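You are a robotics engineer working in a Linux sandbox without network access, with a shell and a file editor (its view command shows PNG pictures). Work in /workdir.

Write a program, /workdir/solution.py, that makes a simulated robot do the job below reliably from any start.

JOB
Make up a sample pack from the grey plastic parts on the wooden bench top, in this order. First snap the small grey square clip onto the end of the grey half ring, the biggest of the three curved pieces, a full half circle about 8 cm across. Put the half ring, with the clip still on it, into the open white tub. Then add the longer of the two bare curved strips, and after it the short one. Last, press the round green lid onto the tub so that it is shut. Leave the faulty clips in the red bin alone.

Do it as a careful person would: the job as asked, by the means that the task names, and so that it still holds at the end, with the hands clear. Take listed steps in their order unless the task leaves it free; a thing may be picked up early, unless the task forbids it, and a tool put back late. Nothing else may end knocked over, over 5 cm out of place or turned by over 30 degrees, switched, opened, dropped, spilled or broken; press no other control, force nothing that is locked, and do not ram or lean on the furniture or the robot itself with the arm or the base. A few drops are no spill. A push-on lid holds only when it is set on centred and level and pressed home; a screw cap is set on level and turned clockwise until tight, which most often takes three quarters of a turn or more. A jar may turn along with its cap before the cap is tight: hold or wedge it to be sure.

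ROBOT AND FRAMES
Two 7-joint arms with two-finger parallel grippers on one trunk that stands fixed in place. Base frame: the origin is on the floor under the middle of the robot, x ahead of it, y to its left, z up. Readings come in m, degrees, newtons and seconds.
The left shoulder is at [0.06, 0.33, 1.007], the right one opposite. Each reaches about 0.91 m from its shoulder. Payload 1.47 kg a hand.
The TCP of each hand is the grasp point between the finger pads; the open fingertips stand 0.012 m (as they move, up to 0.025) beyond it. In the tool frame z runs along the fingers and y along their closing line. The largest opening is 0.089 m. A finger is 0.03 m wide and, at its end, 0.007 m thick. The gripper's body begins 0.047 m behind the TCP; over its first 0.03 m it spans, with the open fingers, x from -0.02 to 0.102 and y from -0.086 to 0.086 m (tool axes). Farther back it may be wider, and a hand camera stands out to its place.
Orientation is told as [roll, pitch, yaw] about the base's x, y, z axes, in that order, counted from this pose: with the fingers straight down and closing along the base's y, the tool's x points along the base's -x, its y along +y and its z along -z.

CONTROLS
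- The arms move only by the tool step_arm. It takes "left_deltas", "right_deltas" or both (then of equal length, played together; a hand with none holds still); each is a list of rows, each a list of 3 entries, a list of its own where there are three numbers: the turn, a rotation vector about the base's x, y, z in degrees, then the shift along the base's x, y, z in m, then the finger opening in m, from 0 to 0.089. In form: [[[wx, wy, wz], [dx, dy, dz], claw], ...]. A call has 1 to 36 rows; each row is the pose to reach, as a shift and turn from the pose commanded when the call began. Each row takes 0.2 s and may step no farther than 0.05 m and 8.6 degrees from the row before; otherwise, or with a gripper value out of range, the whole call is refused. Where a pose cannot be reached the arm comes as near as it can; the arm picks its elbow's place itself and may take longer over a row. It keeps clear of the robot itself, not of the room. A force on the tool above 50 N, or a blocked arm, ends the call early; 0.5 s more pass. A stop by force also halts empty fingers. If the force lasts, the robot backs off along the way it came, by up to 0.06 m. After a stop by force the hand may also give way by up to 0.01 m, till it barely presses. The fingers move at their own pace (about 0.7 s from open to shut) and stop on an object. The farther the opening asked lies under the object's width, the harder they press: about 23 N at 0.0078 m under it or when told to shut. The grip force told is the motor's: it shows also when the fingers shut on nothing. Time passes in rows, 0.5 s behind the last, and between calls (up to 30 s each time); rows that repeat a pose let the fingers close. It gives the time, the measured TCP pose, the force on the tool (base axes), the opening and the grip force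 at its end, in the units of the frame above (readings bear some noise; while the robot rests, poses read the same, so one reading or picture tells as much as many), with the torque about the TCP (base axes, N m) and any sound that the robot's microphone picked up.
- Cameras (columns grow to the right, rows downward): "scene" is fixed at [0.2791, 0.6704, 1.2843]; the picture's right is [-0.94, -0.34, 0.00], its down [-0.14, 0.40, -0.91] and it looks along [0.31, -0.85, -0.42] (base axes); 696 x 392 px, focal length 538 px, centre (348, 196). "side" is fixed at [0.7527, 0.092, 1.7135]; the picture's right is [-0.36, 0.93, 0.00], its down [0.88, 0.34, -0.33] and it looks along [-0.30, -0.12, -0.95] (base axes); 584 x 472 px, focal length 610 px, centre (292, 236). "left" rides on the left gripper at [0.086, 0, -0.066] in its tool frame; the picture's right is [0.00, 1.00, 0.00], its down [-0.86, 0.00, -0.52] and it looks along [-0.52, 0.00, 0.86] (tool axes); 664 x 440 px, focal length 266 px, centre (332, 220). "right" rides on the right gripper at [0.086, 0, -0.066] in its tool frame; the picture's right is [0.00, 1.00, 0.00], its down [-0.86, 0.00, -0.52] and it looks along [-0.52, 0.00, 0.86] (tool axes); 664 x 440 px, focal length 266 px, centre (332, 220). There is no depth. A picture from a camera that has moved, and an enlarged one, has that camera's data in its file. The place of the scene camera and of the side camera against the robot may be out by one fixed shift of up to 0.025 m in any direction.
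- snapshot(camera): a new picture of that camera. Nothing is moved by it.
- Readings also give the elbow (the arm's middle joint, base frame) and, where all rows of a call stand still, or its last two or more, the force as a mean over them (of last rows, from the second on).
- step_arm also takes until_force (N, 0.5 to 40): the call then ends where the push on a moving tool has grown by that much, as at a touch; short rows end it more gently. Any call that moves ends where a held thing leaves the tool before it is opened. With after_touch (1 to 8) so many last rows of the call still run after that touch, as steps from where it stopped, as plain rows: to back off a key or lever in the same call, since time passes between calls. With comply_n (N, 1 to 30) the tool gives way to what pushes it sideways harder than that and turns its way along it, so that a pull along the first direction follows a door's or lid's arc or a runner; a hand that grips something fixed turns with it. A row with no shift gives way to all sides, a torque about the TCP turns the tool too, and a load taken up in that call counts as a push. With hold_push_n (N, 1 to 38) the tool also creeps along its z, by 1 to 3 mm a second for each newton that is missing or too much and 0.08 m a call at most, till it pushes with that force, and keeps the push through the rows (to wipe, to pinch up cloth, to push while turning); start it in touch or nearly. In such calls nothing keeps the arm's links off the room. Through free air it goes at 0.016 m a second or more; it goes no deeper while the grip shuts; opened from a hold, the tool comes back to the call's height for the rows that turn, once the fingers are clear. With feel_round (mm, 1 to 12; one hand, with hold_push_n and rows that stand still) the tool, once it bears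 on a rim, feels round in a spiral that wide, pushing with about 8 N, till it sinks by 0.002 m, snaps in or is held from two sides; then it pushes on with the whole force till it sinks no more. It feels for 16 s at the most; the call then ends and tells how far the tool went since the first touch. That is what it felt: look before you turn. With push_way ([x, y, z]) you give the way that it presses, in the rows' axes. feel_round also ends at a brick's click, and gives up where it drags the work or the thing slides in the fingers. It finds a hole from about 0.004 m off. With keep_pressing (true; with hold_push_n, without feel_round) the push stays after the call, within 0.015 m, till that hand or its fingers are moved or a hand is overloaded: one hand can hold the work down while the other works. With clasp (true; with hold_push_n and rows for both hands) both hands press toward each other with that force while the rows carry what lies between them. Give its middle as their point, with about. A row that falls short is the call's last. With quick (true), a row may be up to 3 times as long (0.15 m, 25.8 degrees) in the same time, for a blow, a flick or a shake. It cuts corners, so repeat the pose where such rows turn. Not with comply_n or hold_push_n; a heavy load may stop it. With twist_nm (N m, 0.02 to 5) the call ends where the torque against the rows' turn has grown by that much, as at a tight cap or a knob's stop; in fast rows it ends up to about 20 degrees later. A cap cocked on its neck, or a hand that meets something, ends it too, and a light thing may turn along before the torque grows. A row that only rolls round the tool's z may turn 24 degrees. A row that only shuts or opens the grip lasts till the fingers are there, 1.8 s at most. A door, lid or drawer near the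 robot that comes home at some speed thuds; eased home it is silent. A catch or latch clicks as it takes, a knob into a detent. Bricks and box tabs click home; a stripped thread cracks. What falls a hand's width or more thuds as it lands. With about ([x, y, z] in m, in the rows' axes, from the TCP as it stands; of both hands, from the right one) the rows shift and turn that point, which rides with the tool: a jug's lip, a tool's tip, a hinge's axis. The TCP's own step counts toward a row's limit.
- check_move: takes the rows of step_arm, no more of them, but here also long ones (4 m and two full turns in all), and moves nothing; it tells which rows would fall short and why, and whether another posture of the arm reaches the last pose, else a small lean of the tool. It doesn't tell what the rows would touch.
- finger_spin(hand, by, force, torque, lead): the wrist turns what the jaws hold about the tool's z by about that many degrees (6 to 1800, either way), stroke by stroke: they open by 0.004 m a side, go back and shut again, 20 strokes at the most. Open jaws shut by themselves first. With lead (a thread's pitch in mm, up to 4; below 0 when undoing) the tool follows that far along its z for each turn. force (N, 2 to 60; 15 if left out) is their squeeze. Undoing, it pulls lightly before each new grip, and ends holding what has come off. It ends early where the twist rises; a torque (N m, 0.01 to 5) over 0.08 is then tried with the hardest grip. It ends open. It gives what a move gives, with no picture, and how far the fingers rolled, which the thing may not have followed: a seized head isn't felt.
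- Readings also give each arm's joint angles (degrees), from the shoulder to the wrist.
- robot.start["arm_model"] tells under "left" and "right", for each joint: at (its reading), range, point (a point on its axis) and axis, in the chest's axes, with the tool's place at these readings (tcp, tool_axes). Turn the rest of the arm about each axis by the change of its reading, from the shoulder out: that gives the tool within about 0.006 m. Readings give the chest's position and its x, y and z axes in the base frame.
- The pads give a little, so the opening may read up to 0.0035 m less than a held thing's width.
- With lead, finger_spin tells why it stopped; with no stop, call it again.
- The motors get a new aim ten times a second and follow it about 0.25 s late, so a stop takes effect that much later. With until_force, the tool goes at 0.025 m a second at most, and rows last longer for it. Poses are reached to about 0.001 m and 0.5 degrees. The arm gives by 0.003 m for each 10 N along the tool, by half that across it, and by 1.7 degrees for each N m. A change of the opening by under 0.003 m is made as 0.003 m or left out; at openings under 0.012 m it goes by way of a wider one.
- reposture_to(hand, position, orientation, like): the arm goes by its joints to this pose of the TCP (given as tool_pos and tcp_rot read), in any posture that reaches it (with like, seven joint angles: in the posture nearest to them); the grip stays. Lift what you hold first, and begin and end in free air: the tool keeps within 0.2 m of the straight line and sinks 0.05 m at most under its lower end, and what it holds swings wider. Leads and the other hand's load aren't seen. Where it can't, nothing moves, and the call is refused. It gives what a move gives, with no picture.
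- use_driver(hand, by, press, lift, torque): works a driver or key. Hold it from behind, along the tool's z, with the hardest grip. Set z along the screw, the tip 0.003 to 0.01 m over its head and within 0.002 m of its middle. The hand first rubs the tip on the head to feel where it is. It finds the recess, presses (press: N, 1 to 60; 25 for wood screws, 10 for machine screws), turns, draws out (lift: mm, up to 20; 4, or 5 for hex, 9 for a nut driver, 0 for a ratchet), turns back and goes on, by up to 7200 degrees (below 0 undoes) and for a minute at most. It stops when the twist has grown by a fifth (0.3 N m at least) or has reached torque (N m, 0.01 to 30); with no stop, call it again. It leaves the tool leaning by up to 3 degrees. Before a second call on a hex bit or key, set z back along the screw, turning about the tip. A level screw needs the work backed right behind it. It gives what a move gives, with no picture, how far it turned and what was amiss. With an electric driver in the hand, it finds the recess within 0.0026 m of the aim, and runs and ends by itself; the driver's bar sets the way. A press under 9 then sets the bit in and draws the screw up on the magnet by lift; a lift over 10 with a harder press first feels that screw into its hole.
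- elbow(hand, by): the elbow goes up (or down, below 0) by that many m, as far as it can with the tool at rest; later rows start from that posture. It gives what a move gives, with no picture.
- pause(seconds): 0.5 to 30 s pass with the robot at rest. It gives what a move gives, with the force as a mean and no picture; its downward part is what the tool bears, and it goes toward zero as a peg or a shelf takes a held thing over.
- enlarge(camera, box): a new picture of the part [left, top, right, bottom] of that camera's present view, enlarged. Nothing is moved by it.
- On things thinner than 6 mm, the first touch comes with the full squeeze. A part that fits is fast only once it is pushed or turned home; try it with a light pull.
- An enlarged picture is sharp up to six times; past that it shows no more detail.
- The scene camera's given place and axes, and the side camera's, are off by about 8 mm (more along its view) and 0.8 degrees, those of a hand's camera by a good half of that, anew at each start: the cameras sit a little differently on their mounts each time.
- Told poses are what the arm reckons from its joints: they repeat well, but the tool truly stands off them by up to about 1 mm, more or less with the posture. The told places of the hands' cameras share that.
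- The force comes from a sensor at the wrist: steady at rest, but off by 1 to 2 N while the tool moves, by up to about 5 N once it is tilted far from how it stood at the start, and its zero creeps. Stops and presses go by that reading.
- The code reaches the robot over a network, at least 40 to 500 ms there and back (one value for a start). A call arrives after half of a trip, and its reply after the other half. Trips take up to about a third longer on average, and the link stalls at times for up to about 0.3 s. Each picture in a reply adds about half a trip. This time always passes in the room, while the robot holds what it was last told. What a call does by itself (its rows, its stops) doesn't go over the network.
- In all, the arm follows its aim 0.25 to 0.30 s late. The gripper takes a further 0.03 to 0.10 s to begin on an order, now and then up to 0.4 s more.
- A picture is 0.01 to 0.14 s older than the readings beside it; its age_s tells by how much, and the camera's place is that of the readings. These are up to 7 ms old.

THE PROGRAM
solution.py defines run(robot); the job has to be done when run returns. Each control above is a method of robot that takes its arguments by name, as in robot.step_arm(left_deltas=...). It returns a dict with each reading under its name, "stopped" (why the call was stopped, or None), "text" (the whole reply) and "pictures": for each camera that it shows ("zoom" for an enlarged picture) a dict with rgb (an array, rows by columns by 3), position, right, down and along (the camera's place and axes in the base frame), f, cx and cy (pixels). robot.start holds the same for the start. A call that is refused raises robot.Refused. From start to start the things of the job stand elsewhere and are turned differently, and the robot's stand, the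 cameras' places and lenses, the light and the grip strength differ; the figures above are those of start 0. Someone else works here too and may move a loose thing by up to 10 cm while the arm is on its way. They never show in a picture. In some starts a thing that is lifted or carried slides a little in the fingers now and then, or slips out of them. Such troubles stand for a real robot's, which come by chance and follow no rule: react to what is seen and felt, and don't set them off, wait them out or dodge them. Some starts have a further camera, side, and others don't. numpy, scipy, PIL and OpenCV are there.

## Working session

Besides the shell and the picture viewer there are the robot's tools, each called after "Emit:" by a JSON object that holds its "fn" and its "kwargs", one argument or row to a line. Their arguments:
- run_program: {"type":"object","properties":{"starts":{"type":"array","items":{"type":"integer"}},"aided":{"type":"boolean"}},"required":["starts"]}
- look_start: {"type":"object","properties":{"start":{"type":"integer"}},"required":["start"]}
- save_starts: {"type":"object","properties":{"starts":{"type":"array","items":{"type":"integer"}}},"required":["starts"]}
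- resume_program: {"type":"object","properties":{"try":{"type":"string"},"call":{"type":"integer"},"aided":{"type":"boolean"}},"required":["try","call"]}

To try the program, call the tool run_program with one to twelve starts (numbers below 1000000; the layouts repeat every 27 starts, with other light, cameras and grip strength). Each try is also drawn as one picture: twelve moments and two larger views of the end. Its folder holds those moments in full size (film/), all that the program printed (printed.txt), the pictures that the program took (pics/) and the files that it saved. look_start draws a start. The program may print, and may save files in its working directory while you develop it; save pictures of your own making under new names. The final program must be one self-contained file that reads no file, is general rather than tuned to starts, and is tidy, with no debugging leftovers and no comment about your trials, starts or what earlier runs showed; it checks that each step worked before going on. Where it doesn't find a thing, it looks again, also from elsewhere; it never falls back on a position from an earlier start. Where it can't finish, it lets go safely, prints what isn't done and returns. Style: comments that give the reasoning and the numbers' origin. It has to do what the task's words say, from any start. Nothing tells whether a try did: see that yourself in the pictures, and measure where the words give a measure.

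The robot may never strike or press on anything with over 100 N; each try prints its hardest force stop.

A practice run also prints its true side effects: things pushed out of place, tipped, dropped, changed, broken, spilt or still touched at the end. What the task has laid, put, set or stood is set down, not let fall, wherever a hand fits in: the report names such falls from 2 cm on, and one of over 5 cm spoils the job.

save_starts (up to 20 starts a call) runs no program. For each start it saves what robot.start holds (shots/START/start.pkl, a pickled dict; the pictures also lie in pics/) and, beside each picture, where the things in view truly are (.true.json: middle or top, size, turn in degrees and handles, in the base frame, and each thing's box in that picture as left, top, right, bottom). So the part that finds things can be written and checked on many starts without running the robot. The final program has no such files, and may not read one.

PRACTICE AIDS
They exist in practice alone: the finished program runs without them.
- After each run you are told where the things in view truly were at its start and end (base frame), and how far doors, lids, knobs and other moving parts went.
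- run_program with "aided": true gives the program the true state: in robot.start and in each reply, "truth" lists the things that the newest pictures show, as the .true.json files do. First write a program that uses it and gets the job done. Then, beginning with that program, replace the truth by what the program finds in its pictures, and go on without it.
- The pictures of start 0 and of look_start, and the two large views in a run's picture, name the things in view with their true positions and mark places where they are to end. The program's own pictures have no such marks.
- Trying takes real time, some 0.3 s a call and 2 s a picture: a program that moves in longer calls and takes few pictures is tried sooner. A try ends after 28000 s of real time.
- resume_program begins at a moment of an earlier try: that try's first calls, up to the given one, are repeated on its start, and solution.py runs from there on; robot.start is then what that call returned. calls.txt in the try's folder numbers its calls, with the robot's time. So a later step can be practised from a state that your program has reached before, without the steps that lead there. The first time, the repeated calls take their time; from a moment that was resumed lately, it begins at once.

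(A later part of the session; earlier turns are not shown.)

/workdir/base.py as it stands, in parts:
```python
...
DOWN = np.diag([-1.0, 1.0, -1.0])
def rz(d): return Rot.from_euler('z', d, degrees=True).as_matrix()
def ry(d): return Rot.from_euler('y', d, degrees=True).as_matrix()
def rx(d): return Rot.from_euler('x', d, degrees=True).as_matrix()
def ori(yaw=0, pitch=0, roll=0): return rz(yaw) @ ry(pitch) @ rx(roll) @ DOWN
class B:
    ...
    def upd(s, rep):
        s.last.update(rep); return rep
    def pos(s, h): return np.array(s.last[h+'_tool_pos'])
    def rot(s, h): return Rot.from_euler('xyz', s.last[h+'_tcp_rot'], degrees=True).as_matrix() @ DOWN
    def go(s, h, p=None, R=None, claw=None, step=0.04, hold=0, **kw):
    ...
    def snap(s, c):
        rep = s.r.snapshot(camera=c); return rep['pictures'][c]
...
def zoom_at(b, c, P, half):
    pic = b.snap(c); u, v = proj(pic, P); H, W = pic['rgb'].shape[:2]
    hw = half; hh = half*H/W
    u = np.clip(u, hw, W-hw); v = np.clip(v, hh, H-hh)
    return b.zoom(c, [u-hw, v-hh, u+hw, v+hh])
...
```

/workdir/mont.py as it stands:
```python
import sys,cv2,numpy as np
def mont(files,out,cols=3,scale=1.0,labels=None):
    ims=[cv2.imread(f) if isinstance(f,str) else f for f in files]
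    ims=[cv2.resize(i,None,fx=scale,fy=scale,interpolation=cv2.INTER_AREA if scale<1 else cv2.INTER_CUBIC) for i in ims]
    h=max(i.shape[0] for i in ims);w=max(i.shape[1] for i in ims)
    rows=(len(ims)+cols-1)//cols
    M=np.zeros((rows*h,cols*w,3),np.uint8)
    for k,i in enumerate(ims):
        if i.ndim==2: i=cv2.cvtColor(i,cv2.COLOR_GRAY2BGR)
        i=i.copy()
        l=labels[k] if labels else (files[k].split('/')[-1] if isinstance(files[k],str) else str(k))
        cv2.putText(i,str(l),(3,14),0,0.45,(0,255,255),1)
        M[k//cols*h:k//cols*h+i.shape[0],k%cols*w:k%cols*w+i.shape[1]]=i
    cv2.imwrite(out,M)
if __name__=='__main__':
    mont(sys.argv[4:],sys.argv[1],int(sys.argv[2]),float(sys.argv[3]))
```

```bash
cd /workdir; cat > e1.py <<'E'
def both(b,pl,Rl,pr,Rr,cl,cr,step=0.04,hold=0,**kw):
    rows={}; N=1; D={}
    for h,p,R in (('left',pl,Rl),('right',pr,Rr)):
        w = Rot.from_matrix(R @ b.rot(h).T).as_rotvec(degrees=True); d = np.array(p) - b.pos(h); D[h]=(w,d)
        N=int(max(N,np.ceil(np.linalg.norm(d)/step), np.ceil(np.linalg.norm(w)/8)))
    b.claw={'left':cl,'right':cr}
    for h,(w,d) in D.items():
        r=[[list(w*k/N),list(d*k/N),b.claw[h]] for k in range(1,N+1)]; rows[h+'_deltas']=r+[r[-1]]*hold
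    rep=b.upd(b.r.step_arm(**rows,**kw)); show(rep); return rep
def show(rep):
    print(' | '.join(f"{rep[h+'_tool_pos']} {rep[h+'_tcp_rot']} F{rep[h+'_wrist_force']}" for h in('left','right')),rep['stopped'],[l for l in rep['text'].split('\n') if not l.startswith(('left_','right_','chest','t:')) and 'joints allow' not in l])
def run(robot):
    b = B(robot)
    tub=np.array([0.842,-0.281,0.895])
    R=rz(-8)@ry(-35)@DOWN
    R=rz(-8)@rx(5.3)@ry(-35)@DOWN
    g=tub+rz(-8)@np.array([0,0.0475,0])-R[:,2]*0.012
    b.go('right',[0.6,-0.22,1.0],R,claw=0.03)
    b.go('right',g+[-0.02,0,0.05],R)
    b.go('right',g,R,step=0.01,until_force=4)
    b.snap('right');b.snap('scene')
    b.go('right',claw=0.0,hold=2)
    b.go('right',b.pos('right')+[-0.01,0,0.02])
    b.snap('scene')
    off=g-tub
    new=np.array([0.66,-0.14,0.895])
    b.go('right',new+off+[0,0,0.02],R,step=0.02)
    b.go('right',new+off-[0,0,0.005],R,step=0.003,until_force=2.5)
    b.go('right',claw=0.03,hold=2)
    b.go('right',b.pos('right')+[-0.02,0,0.07])
    lid=np.array([0.54,-0.22,0.82])
    # hands on a line through the lid
    a=rz(0)@np.array([0,1.,0]); op=0.05; lean=12
    Rl=rx(-lean)@ori(90); Rr=rx(lean)@ori(-90)
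    Rl=rx(-lean)@ori(-90); Rr=rx(lean)@ori(90)
    Rl=rx(-lean)@ori(90); Rr=rx(lean)@ori(-90)
    for h,RR,s in(('left',Rl,1),('right',Rr,-1)):
        print(robot.check_move(**{h+'_deltas':[[list(Rot.from_matrix(RR@b.rot(h).T).as_rotvec(degrees=True)),list(lid+s*a*0.08+[0,0,0.03]-b.pos(h)),0.05]]})['text'])
    Rl=rx(-lean)@ori(0); Rr=rx(lean)@ori(0)
    both(b,lid+a*0.085+[0,0,0.15],Rl,lid-a*0.085+[0,0,0.15],Rr,0,0)
    both(b,lid+a*0.075+[0,0,0.027],Rl,lid-a*0.075+[0,0,0.027],Rr,0,0,step=0.02)
    b.snap('scene');b.snap('left')
    def cl(d,n,f=6):
        rows=[[[0,0,0],list(np.array(d)*(k+1)/n),0.0] for k in range(n)]
        rep=b.upd(robot.step_arm(left_deltas=rows,right_deltas=rows,clasp=True,hold_push_n=f)); show(rep)
    cl([0,0,0],10)
    b.snap('scene')
    cl([0,0,0.09],10)
    b.snap('scene');b.snap('left')
    cl(np.r_[(new-lid)[:2],0],15)
    b.snap('scene');b.snap('left')
    cl([0,0,-0.018],8)
    b.snap('scene');b.snap('left')
    both(b,b.pos('left')+a*0.02,Rl,b.pos('right')-a*0.02,Rr,0,0)
    both(b,b.pos('left')+[-0.05,0.1,0.1],Rl,b.pos('right')+[0,0,0.05],Rr,0,0)
    b.go('right',new+[0,0,0.06],ori(0))
    zoom_at(b,'scene',new,80)
    b.go('right',new+[0,0,0.0],ori(0),step=0.003,until_force=3)
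    show(b.go('right',new+[0,0,0.0],ori(0),step=0.001,until_force=35))
    b.go('right',new+[-0.05,0,0.1],ori(0))
    zoom_at(b,'scene',new,80)
E
cat base.py e1.py > solution.py
```

```text
(no output)
```

Emit:
{"fn": "run_program", "kwargs": {
  "starts": [1]
}}

```text
start 1: the program ran to its end; ended at 57 s after 39 calls; force stops 0; side effects: none; picture: runs/008_start1/film.png
truly, at the start (base frame, m): half ring middle [0.662, 0.145, 0.824], turned -103.0 degrees; packing tub middle [0.842, -0.281, 0.858], turned -58.0 degrees; long curved strip middle [0.647, 0.215, 0.824], turned -168.0 degrees; short curved strip middle [0.556, 0.021, 0.824], turned -154.0 degrees; tub lid middle [0.54, -0.22, 0.824], turned 180.0 degrees; rubber stamp middle [0.518, 0.34, 0.859], turned -85.0 degrees; gauge block middle [0.548, -0.37, 0.83], turned -90.0 degrees; grey clip middle [0.63, -0.047, 0.822], turned 180.0 degrees
truly, at the end (base frame, m): half ring middle [0.662, 0.145, 0.824], turned -103.0 degrees; packing tub middle [0.66, -0.134, 0.858], turned -59.0 degrees; long curved strip middle [0.647, 0.215, 0.824], turned -168.0 degrees; short curved strip middle [0.556, 0.021, 0.824], turned -154.0 degrees; tub lid middle [0.66, -0.134, 0.894], turned 180.0 degrees; grey clip middle [0.63, -0.047, 0.822], turned 180.0 degrees; gauge block middle [0.548, -0.37, 0.83], turned -90.0 degrees; yellow sorting bin middle [0.848, 0.1, 0.857], turned -90.0 degrees; blue sorting bin middle [0.848, -0.03, 0.857], turned -90.0 degrees; half-moulded clip middle [0.831, 0.221, 0.826], turned -80.0 degrees; red reject bin middle [0.848, 0.23, 0.857], turned -90.0 degrees; rubber stamp middle [0.518, 0.34, 0.859], turned -85.0 degrees; bottom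 left parts cabinet drawer middle [0.963, 0.075, 1.149], slid to 0.0 (shut 0.0, open 0.125); bottom second parts cabinet drawer middle [0.963, -0.022, 1.149], slid to 0.0 (shut 0.0, open 0.125); bottom third parts cabinet drawer middle [0.963, -0.119, 1.149], slid to 0.0 (shut 0.0, open 0.125); bottom right parts cabinet drawer middle [0.963, -0.216, 1.149], slid to 0.0 (shut 0.0, open 0.125)
truly, parts that move: red peak marker slides from 0 (shut) to 25 (open) mm: 0 at the start, 0 to 0 on the way, 0 at the end; pull tester fork slides from 0 (shut) to 25 (open) mm: -0 at the start, -0 to -0 on the way, -0 at the end; right packing bench drawer slides from 0 (shut) to 365 (open) mm: 0 at the start, 0 to 0 on the way, 0 at the end; bottom right parts cabinet drawer slides from 0 (shut) to 125 (open) mm: 0 at the start, 0 to 0 on the way, 0 at the end; bottom third parts cabinet drawer slides from 0 (shut) to 125 (open) mm: 0 at the start, 0 to 0 on the way, 0 at the end; third right parts cabinet drawer slides from 0 (shut) to 125 (open) mm: 0 at the start, 0 to 0 on the way, 0 at the end; bottom second parts cabinet drawer slides from 0 (shut) to 125 (open) mm: 0 at the start, 0 to 0 on the way, 0 at the end; third third parts cabinet drawer slides from 0 (shut) to 125 (open) mm: 0 at the start, 0 to 0 on the way, 0 at the end
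, 0.9713] [-12.1, -0.3, -0.2] F[0.1, 0.0, 0.2] | [0.5402, -0.3038, 0.9696] [11.9, 0.1, 0.0] F[-0.3, 0.1, 0.0] None []
[0.5401, -0.1455, 0.8457] [-11.8, 0.2, 0.1] F[0.0, 0.2, 0.4] | [0.5396, -0.2965, 0.8479] [11.9, 0.1, 0.0] F[0.1, 0.2, 0.3] None []
[0.542, -0.1565, 0.8456] [-11.5, 0.1, 0.4] F[-0.8, 6.4, 1.3] | [0.541, -0.2861, 0.8477] [11.5, 0.1, -0.3] F[-0.1, -5.1, 0.6] None []
[0.5421, -0.1562, 0.935] [-11.4, 0.1, 0.4] F[-0.4, 6.7, 0.2] | [0.5409, -0.286, 0.9363] [11.4, 0.1, -0.2] F[-0.3, -6.0, -0.1] None []
[0.6611, -0.0772, 0.9355] [-11.4, 0.1, 0.3] F[-0.3, 5.5, 0.4] | [0.6612, -0.2065, 0.9367] [11.4, 0.1, -0.3] F[0.1, -5.6, -0.2] None []
[0.662, -0.0768, 0.922] [-11.6, -0.1, 0.4] F[0.6, 6.1, 4.7] | [0.6615, -0.2063, 0.9204] [11.5, -0.1, -0.3] F[0.2, -6.6, 2.4] None []
[0.6599, -0.0612, 0.9184] [-12.1, 0.4, -0.1] F[-0.2, -0.2, 0.1] | [0.6602, -0.2215, 0.919] [12.5, -0.1, 0.2] F[-0.2, 0.2, 0.4] None []
[0.6103, 0.0394, 1.0187] [-12.3, 0.1, 0.0] F[-0.2, 0.1, 0.4] | [0.6598, -0.2212, 0.9699] [12.0, 0.1, 0.2] F[-0.1, 0.5, 0.1] None []
right go [ 0.66  -0.14   0.955] -> [0.6604, -0.1402, 0.9552] [0.0, 0.1, 0.0] F [-0.2, 0.3, 0.1] op 0.0 22.8 q [-21.3, 52.6, 69.6, 70.5, -48.1, 86.7, -139.1] None []
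right go [ 0.66  -0.14   0.895] -> [0.6608, -0.1401, 0.9247] [0.1, 0.1, 0.0] F [-0.3, 0.2, 0.9] op 0.0 22.1 q [-22.7, 54.7, 69.7, 74.1, -50.3, 83.5, -137.6] stopped in row 13 (right hand): the force on the tool changed by as much as was asked; the commanded pose now lies on the row's line, as far along as the tool got []
right go [ 0.66  -0.14   0.895] -> [0.6605, -0.1392, 0.9236] [0.4, -0.5, -0.1] F [0.4, -0.3, 2.8] op 0.0 21.9 q [-23.2, 54.1, 69.3, 75.2, -49.9, 82.0, -137.4] stopped in row 28 (right hand): the force on the tool changed by as much as was asked; the commanded pose now lies on the row's line, as far along as the tool got []
[0.6102, 0.039, 1.0182] [-12.2, 0.2, -0.1] F[-0.4, 0.1, 0.1] | [0.6605, -0.1392, 0.9236] [0.4, -0.5, -0.1] F[0.4, -0.3, 2.8] stopped in row 28 (right hand): the force on the tool changed by as much as was asked; the commanded pose now lies on the row's line, as far along as the tool got ['heard: snap', "stopped in row 28 (right hand): the force on the tool changed by as much as was asked; the commanded pose now lies on the row's line, as far along as the tool got"]
right go [ 0.61  -0.14   0.995] -> [0.6087, -0.1412, 0.9934] [-0.5, 0.3, -0.1] F [0.2, 0.6, 0.1] op 0.0 22.6 q [-30.3, 44.4, 76.0, 82.0, -43.0, 86.7, -135.8] None []
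```

```bash
cd /workdir; d=$(ls -d runs/* | tail -1); cat $d/printed.txt | sed 's/  */ /g' | cut -c1-330;  python3 mont.py v/a.png 4 0.7 $(ls $d/pics/*.png | tail -n +5)
```

```text
right go [ 0.6 -0.22 1. ] -> [0.5996, -0.2202, 1.0005] [6.4, -34.7, -11.6] F [-0.1, 0.0, 0.1] op 0.03 0.0 q [64.7, -7.3, -52.0, 129.7, -33.1, 23.2, -132.2] None []
right go [ 0.8217 -0.2339 0.9548] -> [0.8228, -0.2338, 0.9547] [6.4, -34.7, -11.6] F [0.0, -0.5, 0.2] op 0.03 0.1 q [18.9, 40.0, -14.8, 78.0, 6.9, 28.2, -165.1] None []
right go [ 0.8417 -0.2339 0.9048] -> [0.8407, -0.2338, 0.9039] [6.4, -35.2, -11.6] F [0.0, 0.2, 0.1] op 0.03 0.0 q [15.4, 46.9, -10.9, 74.5, 3.8, 23.9, -163.0] None []
right go [ 0.8407 -0.2338 0.9039] -> [0.8406, -0.2338, 0.9044] [6.4, -35.2, -11.6] F [0.0, 0.0, 0.3] op 0.0072 28.0 q [15.5, 46.9, -11.0, 74.5, 3.8, 23.9, -163.0] None []
right go [ 0.8306 -0.2338 0.9244] -> [0.8316, -0.2341, 0.9253] [6.5, -35.3, -11.6] F [0.4, 0.4, 0.2] op 0.0072 28.0 q [15.9, 43.3, -11.1, 77.3, 3.2, 24.7, -162.8] None []
right go [ 0.6597 -0.0929 0.9248] -> [0.6588, -0.0937, 0.9238] [6.4, -34.5, -12.1] F [0.3, 0.1, -0.1] op 0.0072 27.9 q [51.8, 21.8, -30.7, 113.3, -14.5, 16.5, -131.2] None []
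right go [ 0.6597 -0.0929 0.8998] -> [0.6601, -0.0917, 0.9043] [6.5, -35.0, -11.5] F [0.2, 0.2, 0.6] op 0.0072 27.8 q [51.3, 24.2, -30.4, 114.0, -15.1, 12.9, -130.1] stopped in row 9 (right hand): the force on the tool changed by as much as was asked; the commanded pose now lies on the row's line, as far along as the tool got []
right go [ 0.6601 -0.0917 0.9043] -> [0.6601, -0.0917, 0.9044] [6.5, -35.0, -11.5] F [0.1, 0.2, 0.1] op 0.03 0.2 q [51.3, 24.2, -30.3, 114.0, -15.0, 13.0, -130.2] None []
right go [ 0.6401 -0.0917 0.9744] -> [0.6398, -0.0919, 0.9741] [6.5, -35.0, -11.5] F [0.1, -0.1, -0.1] op 0.03 0.0 q [54.9, 13.7, -32.2, 114.6, -19.8, 22.5, -128.7] None []
left hand would fall short: row 1 (row 1: the arm would meet the other arm; short by 0.182 m and 41.0 degrees; no clear posture reaches the last pose from here; it does with the tool turned by [-21.0, -21.0, 4.0] degrees about the base axes)
every row is in reach
[0.5398, -0.1341, 0.9713] [-12.1, -0.3, -0.2] F[0.1, 0.0, 0.2] | [0.5402, -0.3038, 0.9696] [11.9, 0.1, 0.0] F[-0.3, 0.1, 0.0] None []
[0.5401, -0.1455, 0.8457] [-11.8, 0.2, 0.1] F[0.0, 0.2, 0.4] | [0.5396, -0.2965, 0.8479] [11.9, 0.1, 0.0] F[0.1, 0.2, 0.3] None []
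[0.542, -0.1565, 0.8456] [-11.5, 0.1, 0.4] F[-0.8, 6.4, 1.3] | [0.541, -0.2861, 0.8477] [11.5, 0.1, -0.3] F[-0.1, -5.1, 0.6] None []
[0.5421, -0.1562, 0.935] [-11.4, 0.1, 0.4] F[-0.4, 6.7, 0.2] | [0.5409, -0.286, 0.9363] [11.4, 0.1, -0.2] F[-0.3, -6.0, -0.1] None []
[0.6611, -0.0772, 0.9355] [-11.4, 0.1, 0.3] F[-0.3, 5.5, 0.4] | [0.6612, -0.2065, 0.9367] [11.4, 0.1, -0.3] F[0.1, -5.6, -0.2] None []
[0.662, -0.0768, 0.922] [-11.6, -0.1, 0.4] F[0.6, 6.1, 4.7] | [0.6615, -0.2063, 0.9204] [11.5, -0.1, -0.3] F[0.2, -6.6, 2.4] None []
[0.6599, -0.0612, 0.9184] [-12.1, 0.4, -0.1] F[-0.2, -0.2, 0.1] | [0.6602, -0.2215, 0.919] [12.5, -0.1, 0.2] F[-0.2, 0.2, 0.4] None []
[0.6103, 0.0394, 1.0187] [-12.3, 0.1, 0.0] F[-0.2, 0.1, 0.4] | [0.6598, -0.2212, 0.9699] [12.0, 0.1, 0.2] F[-0.1, 0.5, 0.1] None []
right go [ 0.66 -0.14 0.955] -> [0.6604, -0.1402, 0.9552] [0.0, 0.1, 0.0] F [-0.2, 0.3, 0.1] op 0.0 22.8 q [-21.3, 52.6, 69.6, 70.5, -48.1, 86.7, -139.1] None []
right go [ 0.66 -0.14 0.895] -> [0.6608, -0.1401, 0.9247] [0.1, 0.1, 0.0] F [-0.3, 0.2, 0.9] op 0.0 22.1 q [-22.7, 54.7, 69.7, 74.1, -50.3, 83.5, -137.6] stopped in row 13 (right hand): the force on the tool changed by as much as was asked; the commanded pose now lies on the row's line, as far along as the tool got []
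right go [ 0.66 -0.14 0.895] -> [0.6605, -0.1392, 0.9236] [0.4, -0.5, -0.1] F [0.4, -0.3, 2.8] op 0.0 21.9 q [-23.2, 54.1, 69.3, 75.2, -49.9, 82.0, -137.4] stopped in row 28 (right hand): the force on the tool changed by as much as was asked; the commanded pose now lies on the row's line, as far along as the tool got []
[0.6102, 0.039, 1.0182] [-12.2, 0.2, -0.1] F[-0.4, 0.1, 0.1] | [0.6605, -0.1392, 0.9236] [0.4, -0.5, -0.1] F[0.4, -0.3, 2.8] stopped in row 28 (right hand): the force on the tool changed by as much as was asked; the commanded pose now lies on the row's line, as far along as the tool got ['heard: snap', "stopped in row 28 (right 
right go [ 0.61 -0.14 0.995] -> [0.6087, -0.1412, 0.9934] [-0.5, 0.3, -0.1] F [0.2, 0.6, 0.1] op 0.0 22.6 q [-30.3, 44.4, 76.0, 82.0, -43.0, 86.7, -135.8] None []
```

View /workdir/v/a.png

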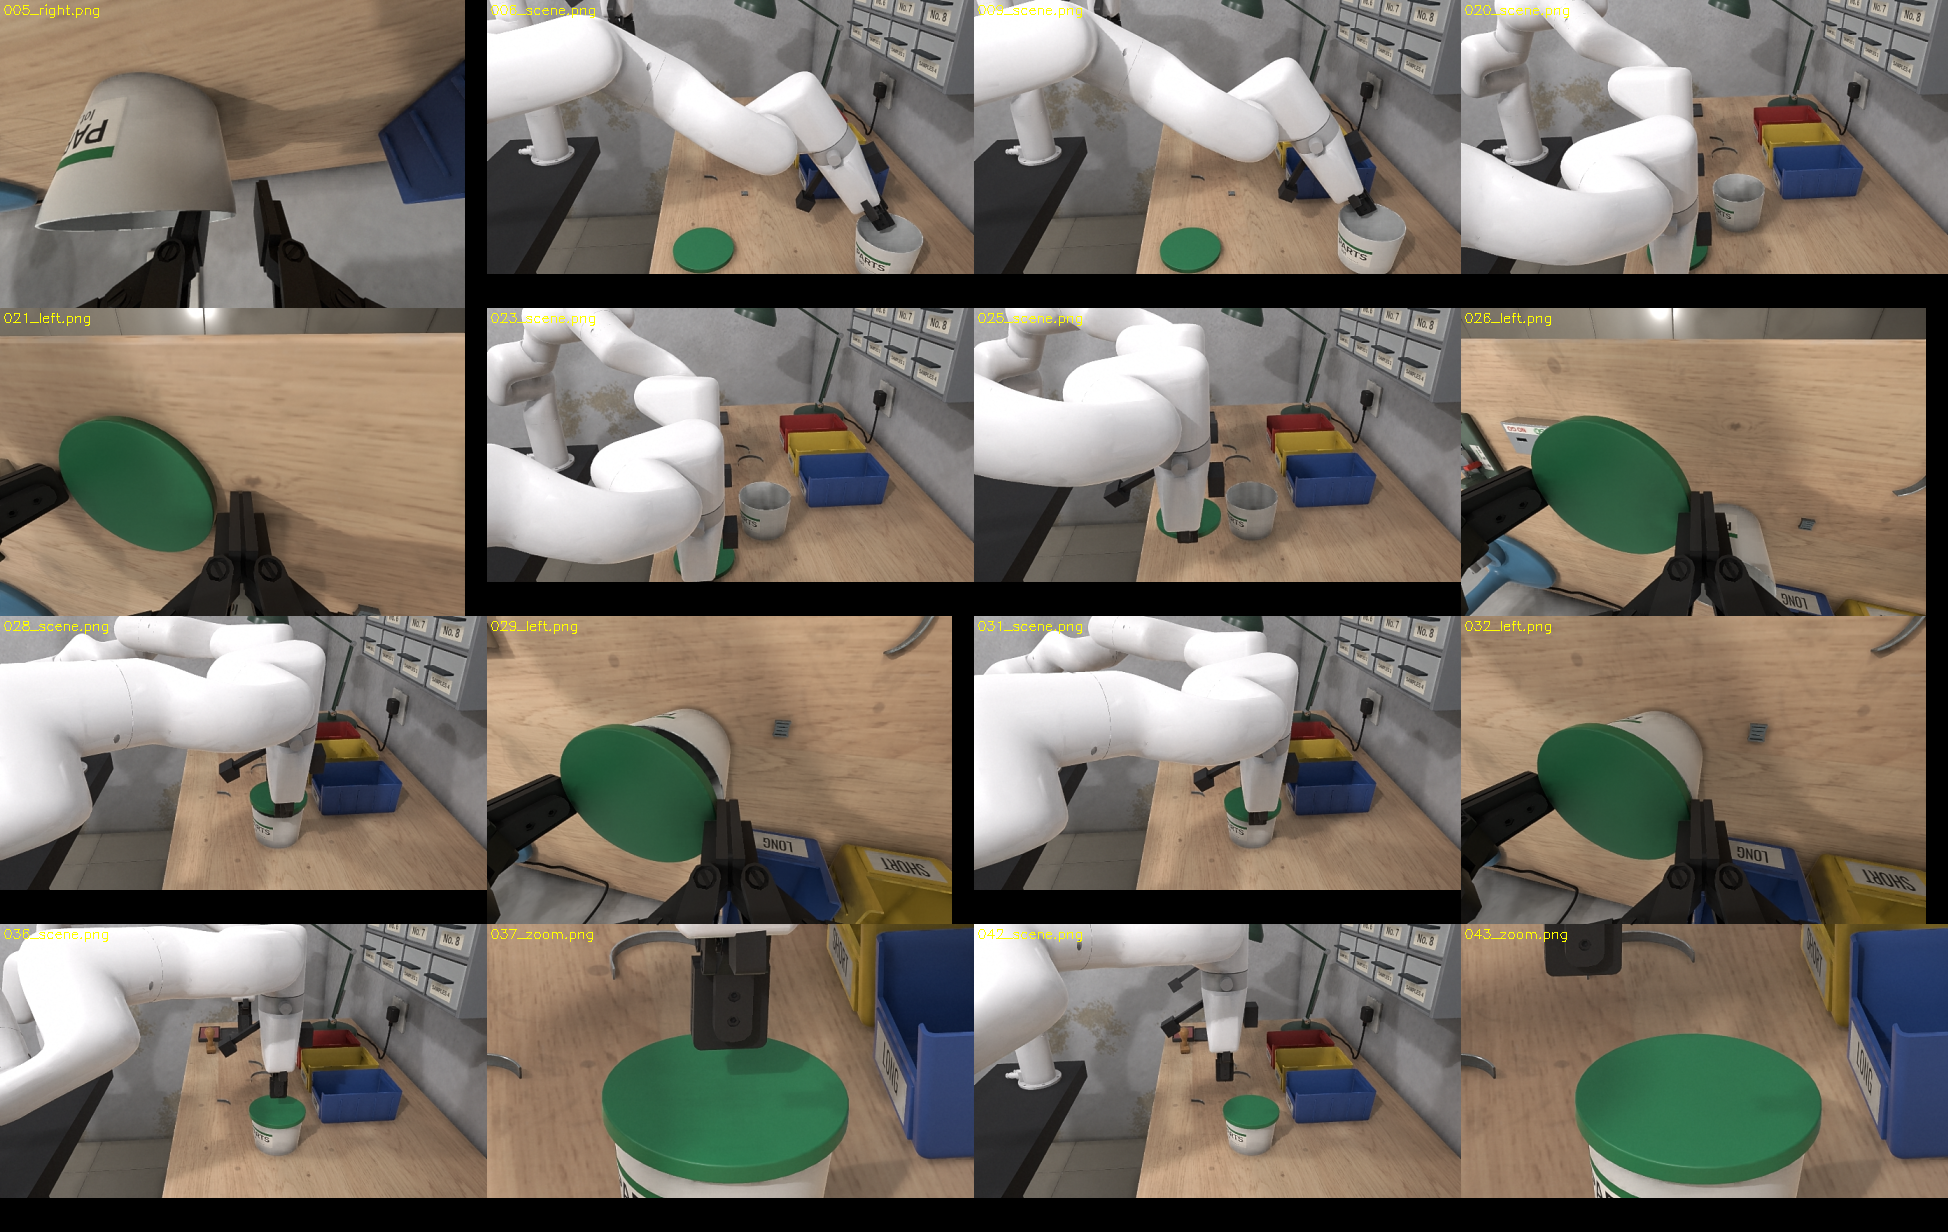

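```bash
cd /workdir; mkdir -p src; cat > src/10_motion.py <<'E'
import cv2
import numpy as np
from scipy.optimize import least_squares
from scipy.spatial.transform import Rotation

HANDS = ("left", "right")
SIDE = {"left": 1.0, "right": -1.0}
OTHER = {"left": "right", "right": "left"}
EX, EY, EZ = np.eye(3)
DOWN = np.diag([-1.0, 1.0, -1.0])  # tool axes at orientation [0, 0, 0]
WIDE = 0.089                       # largest opening
TIP = 0.0252                       # nearly shut fingertips beyond the TCP (data sheet: 0.025)


class Trouble(Exception):
    """A step did not work out; whoever catches this looks again or gives up."""


def unit(v):
    return np.asarray(v, float) / np.linalg.norm(v)


def turn(axis, degrees):
    return Rotation.from_rotvec(unit(axis) * degrees, degrees=True).as_matrix()


def rotvec(R):
    return Rotation.from_matrix(R).as_rotvec(degrees=True)


def from_rotvec(w):
    return Rotation.from_rotvec(w, degrees=True).as_matrix()


def wrap(degrees):
    return (degrees + 180.0) % 360.0 - 180.0


def heading(v):
    return float(np.degrees(np.arctan2(v[1], v[0])))


def level(degrees):
    """The horizontal unit vector with this heading."""
    return np.array([np.cos(np.radians(degrees)), np.sin(np.radians(degrees)), 0.0])


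def downward(yaw, pitch=0.0):
    """Fingers down, the hand's camera looking along yaw; pitch swings the fingers that way."""
    return turn(EZ, yaw) @ turn(EY, -pitch) @ DOWN


class Pose:
    """A rigid placement: pose(points) maps points out of its frame, a * b chains two."""

    def __init__(self, p=(0.0, 0.0, 0.0), R=np.eye(3)):
        self.p, self.R = np.array(p, float), np.array(R, float)

    def __call__(self, points):
        return np.asarray(points, float) @ self.R.T + self.p

    def __mul__(self, other):
        return Pose(self(other.p), self.R @ other.R)

    def inv(self):
        return Pose(-self.R.T @ self.p, self.R.T)

    def shifted(self, d):
        return Pose(self.p + d, self.R)

    def nudged(self, x):
        """Shifted by x[:3] (mm) and turned by x[3:] (degrees), both in its own axes."""
        return self * Pose(np.asarray(x[:3]) / 1000.0, from_rotvec(x[3:]))


class Arm:
    """Reach and wrist roll of one arm, from the link lengths in the robot's arm model."""

    def __init__(self, start, hand):
        model = start["arm_model"][hand]
        joints = np.array(model["point"])
        self.side = SIDE[hand]
        self.shoulder = np.array(start["chest position"]) + joints[0]
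        self.span = np.linalg.norm(joints[3] - joints[0]) + np.linalg.norm(joints[5] - joints[3])
        self.tool = np.linalg.norm(np.array(model["tcp"]) - joints[6])
        back = np.array(model["tool_axes"])[2]
        to_wrist = joints[5] - np.array(model["tcp"])
        self.behind = -to_wrist @ back
        self.aside = np.linalg.norm(to_wrist + self.behind * back)

    def shoulder_in_tool(self, pose):
        return pose.inv()(self.shoulder) + self.behind * EZ

    def spare(self, pose):
        """Reach left over at this pose; the wrist joint can sit anywhere round the tool's axis."""
        s = self.shoulder_in_tool(pose)
        return self.span - np.hypot(np.hypot(s[0], s[1]) - self.aside, s[2])

    def roll(self, pose):
        """About what the last joint reads at this pose; it stops at +-175 degrees."""
        return wrap(180.0 + self.side * heading(self.shoulder_in_tool(pose)))


class View:
    """A picture and the camera it was taken with (x right, y down, z along the view)."""

    def __init__(self, picture, tool, mount):
        self.rgb = np.asarray(picture["rgb"])
        self.f = picture["f"]
        # OpenCV counts from a pixel's middle, the camera's data from its corner.
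        self.centre = np.array([picture["cx"], picture["cy"]]) - 0.5
        axes = np.column_stack([picture["right"], picture["down"], picture["along"]])
        self.told = Pose(picture["position"], Rotation.from_matrix(axes).as_matrix())
        self.tool = tool
        self.remount(mount)

    def remount(self, mount):
        self.camera = self.told.nudged(mount)
        self.to_camera = self.camera.inv()

    def project(self, points):
        q = self.to_camera(points)
        return self.centre + self.f * q[..., :2] / np.maximum(q[..., 2:], 1e-3)

    def rays(self, pixels):
        xy = (np.asarray(pixels, float) - self.centre) / self.f
        return np.concatenate([xy, np.ones_like(xy[..., :1])], -1) @ self.camera.R.T

    def on_plane(self, pixels, z):
        d = self.rays(pixels)
        return self.camera.p + d * ((z - self.camera.p[2]) / d[..., 2:])

    def sample(self, image, points, outside=0.0):
        """The values of an image (of this view's size) at points in the room."""
        return sample(image, self.project(points), outside)


def sample(image, pixels, outside=0.0):
    uv = np.asarray(pixels, np.float32)
    shape = uv.shape[:-1]
    if uv.ndim != 3:
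        uv = uv.reshape(1, -1, 2)
    values = cv2.remap(image, uv, None, cv2.INTER_LINEAR, borderMode=cv2.BORDER_CONSTANT,
                       borderValue=(outside,) * 3)
    return values.reshape(shape + image.shape[2:])


class Rig:
    """The robot with its latest readings, moved by absolute poses."""

    def __init__(self, robot):
        self.robot = robot
        self.now = dict(robot.start)
        self.arm = {h: Arm(robot.start, h) for h in HANDS}
        self.claw = {h: min(WIDE, self.opening(h)) for h in HANDS}
        self.mount = {h: np.zeros(6) for h in HANDS}  # true camera against the told one
        self.sounds = []

    def call(self, control, **arguments):
        reply = getattr(self.robot, control)(**arguments)
        self.now.update(reply)
        self.sounds += [line for line in reply["text"].splitlines() if line.startswith("heard")]
        debug_call(self, control, arguments, reply)  #DEV
        return reply

    def pose(self, hand):
        R = Rotation.from_euler("xyz", self.now[hand + "_tcp_rot"], degrees=True).as_matrix()
        return Pose(self.now[hand + "_tool_pos"], R @ DOWN)

    def opening(self, hand):
        return self.now[hand + "_opening"]

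    def force(self, hand):
        return np.array(self.now[hand + "_wrist_force"])

    def rest(self, seconds=0.5):
        self.call("pause", seconds=seconds)

    def path(self, hand, goal):
        """The way to a pose as a function of 0..1, with its length and its angle.

        The tool leans over the short way, but rolls the long way round where the short one
        would run the last joint into its stop.
        """
        start, arm = self.pose(hand), self.arm[hand]
        axis = np.cross(start.R[:, 2], goal.R[:, 2])
        lean = np.degrees(np.arctan2(np.linalg.norm(axis), start.R[:, 2] @ goal.R[:, 2]))
        swing = axis / max(np.linalg.norm(axis), 1e-9) * lean
        twist = rotvec((from_rotvec(swing) @ start.R).T @ goal.R)[2]

        def at(s):
            R = from_rotvec(swing * s) @ start.R @ turn(EZ, twist * s)
            return Pose(start.p + s * (goal.p - start.p), R)

        joint = self.now[hand + "_joint angles"][6]
        for s in np.linspace(0.0, 1.0, 9):
            joint += wrap(arm.roll(at(s)) - joint)
        # The arm wins some 15 degrees more by swinging its elbow; small moves never unwind.
        travel = np.linalg.norm(goal.p - start.p)
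        if abs(joint) > 190.0 and (abs(twist) > 12.0 or travel > 0.08):
            twist += 360.0 * np.sign(joint) * arm.side
        return at, travel, abs(twist) + lean

    def move(self, goals, step=0.04, hold=0, **options):
        """Moves hands along straight lines to {hand: pose}; true if nothing stopped them."""
        paths = {h: self.path(h, goal) for h, goal in goals.items()}
        rows = int(np.ceil(max(max(d / step, a / 8.0, 1.0) for _, d, a in paths.values())))
        # A call takes 36 rows, and its turns are counted from its start: keep under half a turn.
        chunk = 20 if max(a for _, _, a in paths.values()) > 160.0 else 36 - hold
        for first in range(0, rows, chunk):
            last = min(rows, first + chunk)
            deltas = {}
            for h, (at, _, _) in paths.items():
                base = at(first / rows)
                steps = [at(k / rows) for k in range(first + 1, last + 1)]
                steps += steps[-1:] * (hold if last == rows else 0)
                deltas[h + "_deltas"] = [[rotvec(s.R @ base.R.T).tolist(), (s.p - base.p).tolist(),
                                          self.claw[h]] for s in steps]
            if self.call("step_arm", **deltas, **options)["stopped"]:
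                return False
        return True

    def go(self, hand, goal, **options):
        return self.move({hand: goal}, **options)

    def shift(self, hand, d, **options):
        return self.go(hand, self.pose(hand).shifted(d), **options)

    def grip(self, hand, opening):
        self.claw[hand] = float(np.clip(opening, 0.0, WIDE))
        self.call("step_arm", **{hand + "_deltas": [[[0, 0, 0], [0, 0, 0], self.claw[hand]]] * 2})

    def view(self, hand, picture):
        view = View(picture, self.pose(hand), self.mount[hand])
        view.hand, view.opening = hand, self.opening(hand)
        debug_view(view)  #DEV
        return view

    def look(self, hand):
        return self.view(hand, self.call("snapshot", camera=hand)["pictures"][hand])
E
cat > src/90_dev.py <<'E'


import pickle  #DEV
DBG = dict(n=0, v=0, views=[])


def log(*a):
    print('[%d]' % DBG['n'], *[np.round(x, 4) if isinstance(x, (np.ndarray, float)) else x for x in a])


def debug_call(rig, control, arguments, reply):
    DBG['n'] += 1
    if control in ('snapshot', 'enlarge'):
        return
    hs = [h for h in HANDS if h + '_deltas' in arguments or arguments.get('hand') == h] or HANDS
    extra = [l for l in reply['text'].split('\n') if not l.startswith(('left_', 'right_', 'chest', 't:', 'stopped')) and 'joints allow' not in l]
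    n = rig.now
    opts = {k: v for k, v in arguments.items() if not k.endswith('deltas')}
    print('   #%d t%.0f %s' % (DBG['n'], n['t'], control[:5]), opts or '', ' | '.join('%s %s %s F%s op%.4f/%.0f q%s' % (h[0], n[h + '_tool_pos'], n[h + '_tcp_rot'], n[h + '_wrist_force'], n[h + '_opening'], n[h + '_grasp_force'], [int(q) for q in n[h + '_joint angles']]) for h in hs), ('STOP ' + reply['stopped'][:110]) if reply.get('stopped') else '', extra or '')


def debug_view(view):
    view.n = DBG['n']
    d = dict(view.__dict__)
    for k, v in list(d.items()):
        if isinstance(v, Pose):
            d[k] = ('pose', v.p, v.R)
    d['rgb'] = cv2.imencode('.png', view.rgb)[1]
    pickle.dump(d, open('view_%03d.pkl' % DBG['n'], 'wb'))
E
cat > e1.py <<'E'
def run(robot):
    rig = Rig(robot)
    rig.move({h: Pose([0.45, 0.17*SIDE[h], 1.13], downward(0)) for h in HANDS}, hold=1)
    for h in HANDS: rig.look(h)
    z=0.82
    for (x,y,dz,yaw,pitch) in [(0.60,0.2,0.17,15,0),(0.60,0.15,0.15,90,0),(0.55,0.2,0.16,165,-25),(0.56,0.2,0.15,50,-25)]:
        rig.move({h: Pose([x, y*SIDE[h], z+dz], downward(yaw*SIDE[h],pitch)) for h in HANDS}, hold=2)
        for h in HANDS: rig.look(h)
E
cat src/10_motion.py src/90_dev.py e1.py > solution.py
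```

```text
(no output)
```

Emit:
{"fn": "run_program", "kwargs": {
  "starts": [1,10]
}}

```text
start 1: the program ran to its end; ended at 18 s after 15 calls; force stops 0; side effects: none; picture: runs/009_start1/film.png
truly, at the start (base frame, m): half ring middle [0.662, 0.145, 0.824], turned -103.0 degrees; packing tub middle [0.842, -0.281, 0.858], turned -58.0 degrees; long curved strip middle [0.647, 0.215, 0.824], turned -168.0 degrees; short curved strip middle [0.556, 0.021, 0.824], turned -154.0 degrees; tub lid middle [0.54, -0.22, 0.824], turned 180.0 degrees; rubber stamp middle [0.518, 0.34, 0.859], turned -85.0 degrees; gauge block middle [0.548, -0.37, 0.83], turned -90.0 degrees; grey clip middle [0.63, -0.047, 0.822], turned 180.0 degrees
truly, at the end (base frame, m): half ring middle [0.662, 0.145, 0.824], turned -103.0 degrees; packing tub middle [0.842, -0.281, 0.858], turned -58.0 degrees; long curved strip middle [0.647, 0.215, 0.824], turned -168.0 degrees; short curved strip middle [0.556, 0.021, 0.824], turned -154.0 degrees; tub lid middle [0.54, -0.22, 0.824], turned 180.0 degrees; rubber stamp middle [0.518, 0.34, 0.859], turned -85.0 degrees; gauge block middle [0.548, -0.37, 0.83], turned -90.0 degrees; grey clip middle [0.63, -0.047, 0.822], turned 180.0 degrees; ink pad middle [0.548, 0.46, 0.828], turned -90.0 degrees; half-moulded clip middle [0.831, 0.221, 0.826], turned -80.0 degrees; red reject bin middle [0.848, 0.23, 0.857], turned -90.0 degrees; yellow sorting bin middle [0.848, 0.1, 0.857], turned -90.0 degrees; pull tester fork middle [0.597, -0.52, 0.839], slid to -0.0 (shut 0.0, open 0.025); blue sorting bin middle [0.848, -0.03, 0.857], turned -90.0 degrees; desk lamp middle [0.829, 0.45, 1.048],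 turned -90.0 degrees; bottom right parts cabinet drawer middle [0.963, -0.216, 1.149], slid to 0.0 (shut 0.0, open 0.125)
truly, parts that move: red peak marker slides from 0 (shut) to 25 (open) mm: 0 at the start, 0 to 0 on the way, 0 at the end; pull tester fork slides from 0 (shut) to 25 (open) mm: -0 at the start, -0 to -0 on the way, -0 at the end; bottom right parts cabinet drawer slides from 0 (shut) to 125 (open) mm: 0 at the start, 0 to 0 on the way, 0 at the end
   #1 t2 step_  l [0.4498, 0.1706, 1.1301] [0.0, -0.1, 0.0] F[-0.1, -0.1, -0.2] op0.0888/0 q[38, -10, -14, 100, -2, 89, -155] | r [0.4505, -0.1698, 1.1302] [0.1, 0.0, 0.0] F[0.1, -0.1, 0.0] op0.0888/0 q[71, -13, -41, 100, -9, 89, -149]  
   #4 t4 step_  l [0.5998, 0.1995, 0.9894] [0.2, 0.0, 15.1] F[0.0, 0.2, 0.1] op0.0888/0 q[30, 16, -19, 93, 5, 71, -155] | r [0.6, -0.2001, 0.9893] [0.0, 0.2, -14.9] F[-0.1, 0.0, 0.2] op0.0888/0 q[55, 23, -51, 92, 19, 73, -164]  
   #7 t8 step_  l [0.601, 0.1499, 0.9705] [0.0, 0.0, 89.8] F[0.0, 0.0, 0.2] op0.0888/0 q[41, 21, -27, 91, 10, 70, -78] | r [0.5998, -0.15, 0.9708] [-0.1, 0.0, -90.0] F[0.2, 0.3, 0.4] op0.0888/0 q[65, 32, -62, 90, 29, 75, -90]  
   #10 t12 step_  l [0.5488, 0.2001, 0.9803] [-0.2, 25.1, 165.1] F[0.1, 0.1, 0.2] op0.0888/0 q[45, -10, -29, 133, -10, 30, 7] | r [0.55, -0.1998, 0.9802] [0.0, 25.0, -165.0] F[0.0, 0.1, 0.0] op0.0888/0 q[115, 33, -107, 129, 50, 44, -35]  
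   #13 t18 step_  l [0.5603, 0.1999, 0.9695] [-0.2, 24.9, 50.1] F[-0.1, 0.0, 0.0] op0.0888/0 q[33, 23, -34, 90, 31, 88, -137] | r [0.5592, -0.2002, 0.9697] [0.1, 24.6, -50.0] F[-0.1, 0.3, 0.2] op0.0888/0 q[45, 27, -51, 90, 38, 92, -141]

start 10: the program ran to its end; ended at 18 s after 15 calls; force stops 0; side effects: none; picture: runs/009_start10/film.png
truly, at the start (base frame, m): half ring middle [0.712, 0.095, 0.824], turned -103.0 degrees; packing tub middle [0.602, -0.118, 0.858], turned 158.0 degrees; long curved strip middle [0.697, 0.165, 0.824], turned -168.0 degrees; short curved strip middle [0.606, -0.029, 0.824], turned -154.0 degrees; rubber stamp middle [0.568, 0.29, 0.859], turned -85.0 degrees; tub lid middle [0.59, -0.27, 0.824], turned 180.0 degrees
truly, at the end (base frame, m): half ring middle [0.712, 0.095, 0.824], turned -103.0 degrees; packing tub middle [0.602, -0.118, 0.858], turned 158.0 degrees; long curved strip middle [0.697, 0.165, 0.824], turned -168.0 degrees; short curved strip middle [0.606, -0.029, 0.824], turned -154.0 degrees; rubber stamp middle [0.568, 0.29, 0.859], turned -85.0 degrees; tub lid middle [0.59, -0.27, 0.824], turned 180.0 degrees; grey clip middle [0.68, -0.097, 0.822], turned 180.0 degrees; ink pad middle [0.598, 0.41, 0.828], turned -90.0 degrees; gauge block middle [0.598, -0.42, 0.83], turned -90.0 degrees; red reject bin middle [0.898, 0.18, 0.857], turned -90.0 degrees; blue sorting bin middle [0.898, -0.08, 0.857], turned -90.0 degrees; yellow sorting bin middle [0.898, 0.05, 0.857], turned -90.0 degrees; pull tester fork middle [0.647, -0.57, 0.839], slid to -0.0 (shut 0.0, open 0.025); desk lamp middle [0.879, 0.4, 1.048], turned -90.0 degrees
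truly, parts that move: left packing bench drawer slides from 0 (shut) to 365 (open) mm: 0 at the start, 0 to 0 on the way, 0 at the end; red peak marker slides from 0 (shut) to 25 (open) mm: 0 at the start, 0 to 0 on the way, 0 at the end; pull tester fork slides from 0 (shut) to 25 (open) mm: -0 at the start, -0 to -0 on the way, -0 at the end; desk lamp switch slides from 0 (shut) to 2 (open) mm: -0 at the start, -0 to -0 on the way, -0 at the end
   #1 t2 step_  l [0.4496, 0.1706, 1.13] [0.0, 0.0, 0.0] F[0.0, 0.0, 0.1] op0.0888/0 q[40, -10, -15, 100, -2, 89, -155] | r [0.4499, -0.1702, 1.1296] [0.0, 0.0, -0.1] F[-0.2, 0.0, 0.0] op0.0888/0 q[63, -12, -35, 100, -7, 89, -151]  
   #4 t5 step_  l [0.6, 0.1995, 0.9898] [0.0, 0.1, 15.0] F[-0.1, 0.0, 0.1] op0.0888/0 q[31, 16, -21, 93, 6, 71, -155] | r [0.5997, -0.2003, 0.99] [0.0, -0.2, -14.9] F[-0.1, 0.1, 0.1] op0.0888/0 q[50, 20, -44, 93, 15, 72, -161]  
   #7 t8 step_  l [0.5998, 0.1503, 0.9701] [0.0, -0.1, 89.9] F[0.1, 0.0, 0.1] op0.0888/0 q[42, 21, -29, 91, 10, 70, -78] | r [0.6006, -0.1491, 0.9699] [0.0, 0.1, -90.0] F[0.0, 0.0, 0.1] op0.0888/0 q[61, 29, -54, 90, 24, 73, -87]  
   #10 t12 step_  l [0.5507, 0.1992, 0.9805] [0.2, 25.0, 165.0] F[-0.1, 0.3, 0.2] op0.0888/0 q[47, -9, -31, 133, -9, 30, 6] | r [0.5499, -0.2001, 0.981] [0.3, 25.2, -164.7] F[0.0, -0.1, 0.0] op0.0888/0 q[124, 22, -113, 131, 35, 36, -26]  
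   #13 t18 step_  l [0.5596, 0.201, 0.9699] [-0.1, 25.3, 50.0] F[-0.1, 0.2, -0.2] op0.0888/0 q[34, 23, -36, 90, 32, 89, -137] | r [0.5602, -0.2002, 0.9693] [-0.3, 25.1, -50.3] F[0.0, -0.1, 0.0] op0.0888/0 q[134, -37, -112, 91, -11, 82, -106]
```

```bash
cd /workdir; d=$(ls -d runs/* | tail -1); ls $d; cat $d/printed.txt | cut -c1-330;  python3 mont.py v/a.png 4 0.7 $(ls $d/pics/*.png | tail -n +5)
```

```text
calls.txt
film
film.png
pics
printed.txt
solution.py
view_002.pkl
view_003.pkl
view_005.pkl
view_006.pkl
view_008.pkl
view_009.pkl
view_011.pkl
view_012.pkl
view_014.pkl
view_015.pkl
   #1 t2 step_  l [0.4496, 0.1706, 1.13] [0.0, 0.0, 0.0] F[0.0, 0.0, 0.1] op0.0888/0 q[40, -10, -15, 100, -2, 89, -155] | r [0.4499, -0.1702, 1.1296] [0.0, 0.0, -0.1] F[-0.2, 0.0, 0.0] op0.0888/0 q[63, -12, -35, 100, -7, 89, -151]  
   #4 t5 step_  l [0.6, 0.1995, 0.9898] [0.0, 0.1, 15.0] F[-0.1, 0.0, 0.1] op0.0888/0 q[31, 16, -21, 93, 6, 71, -155] | r [0.5997, -0.2003, 0.99] [0.0, -0.2, -14.9] F[-0.1, 0.1, 0.1] op0.0888/0 q[50, 20, -44, 93, 15, 72, -161]  
   #7 t8 step_  l [0.5998, 0.1503, 0.9701] [0.0, -0.1, 89.9] F[0.1, 0.0, 0.1] op0.0888/0 q[42, 21, -29, 91, 10, 70, -78] | r [0.6006, -0.1491, 0.9699] [0.0, 0.1, -90.0] F[0.0, 0.0, 0.1] op0.0888/0 q[61, 29, -54, 90, 24, 73, -87]  
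   #10 t12 step_  l [0.5507, 0.1992, 0.9805] [0.2, 25.0, 165.0] F[-0.1, 0.3, 0.2] op0.0888/0 q[47, -9, -31, 133, -9, 30, 6] | r [0.5499, -0.2001, 0.981] [0.3, 25.2, -164.7] F[0.0, -0.1, 0.0] op0.0888/0 q[124, 22, -113, 131, 35, 36, -26]  
   #13 t18 step_  l [0.5596, 0.201, 0.9699] [-0.1, 25.3, 50.0] F[-0.1, 0.2, -0.2] op0.0888/0 q[34, 23, -36, 90, 32, 89, -137] | r [0.5602, -0.2002, 0.9693] [-0.3, 25.1, -50.3] F[0.0, -0.1, 0.0] op0.0888/0 q[134, -37, -112, 91, -11, 82, -106]  
```

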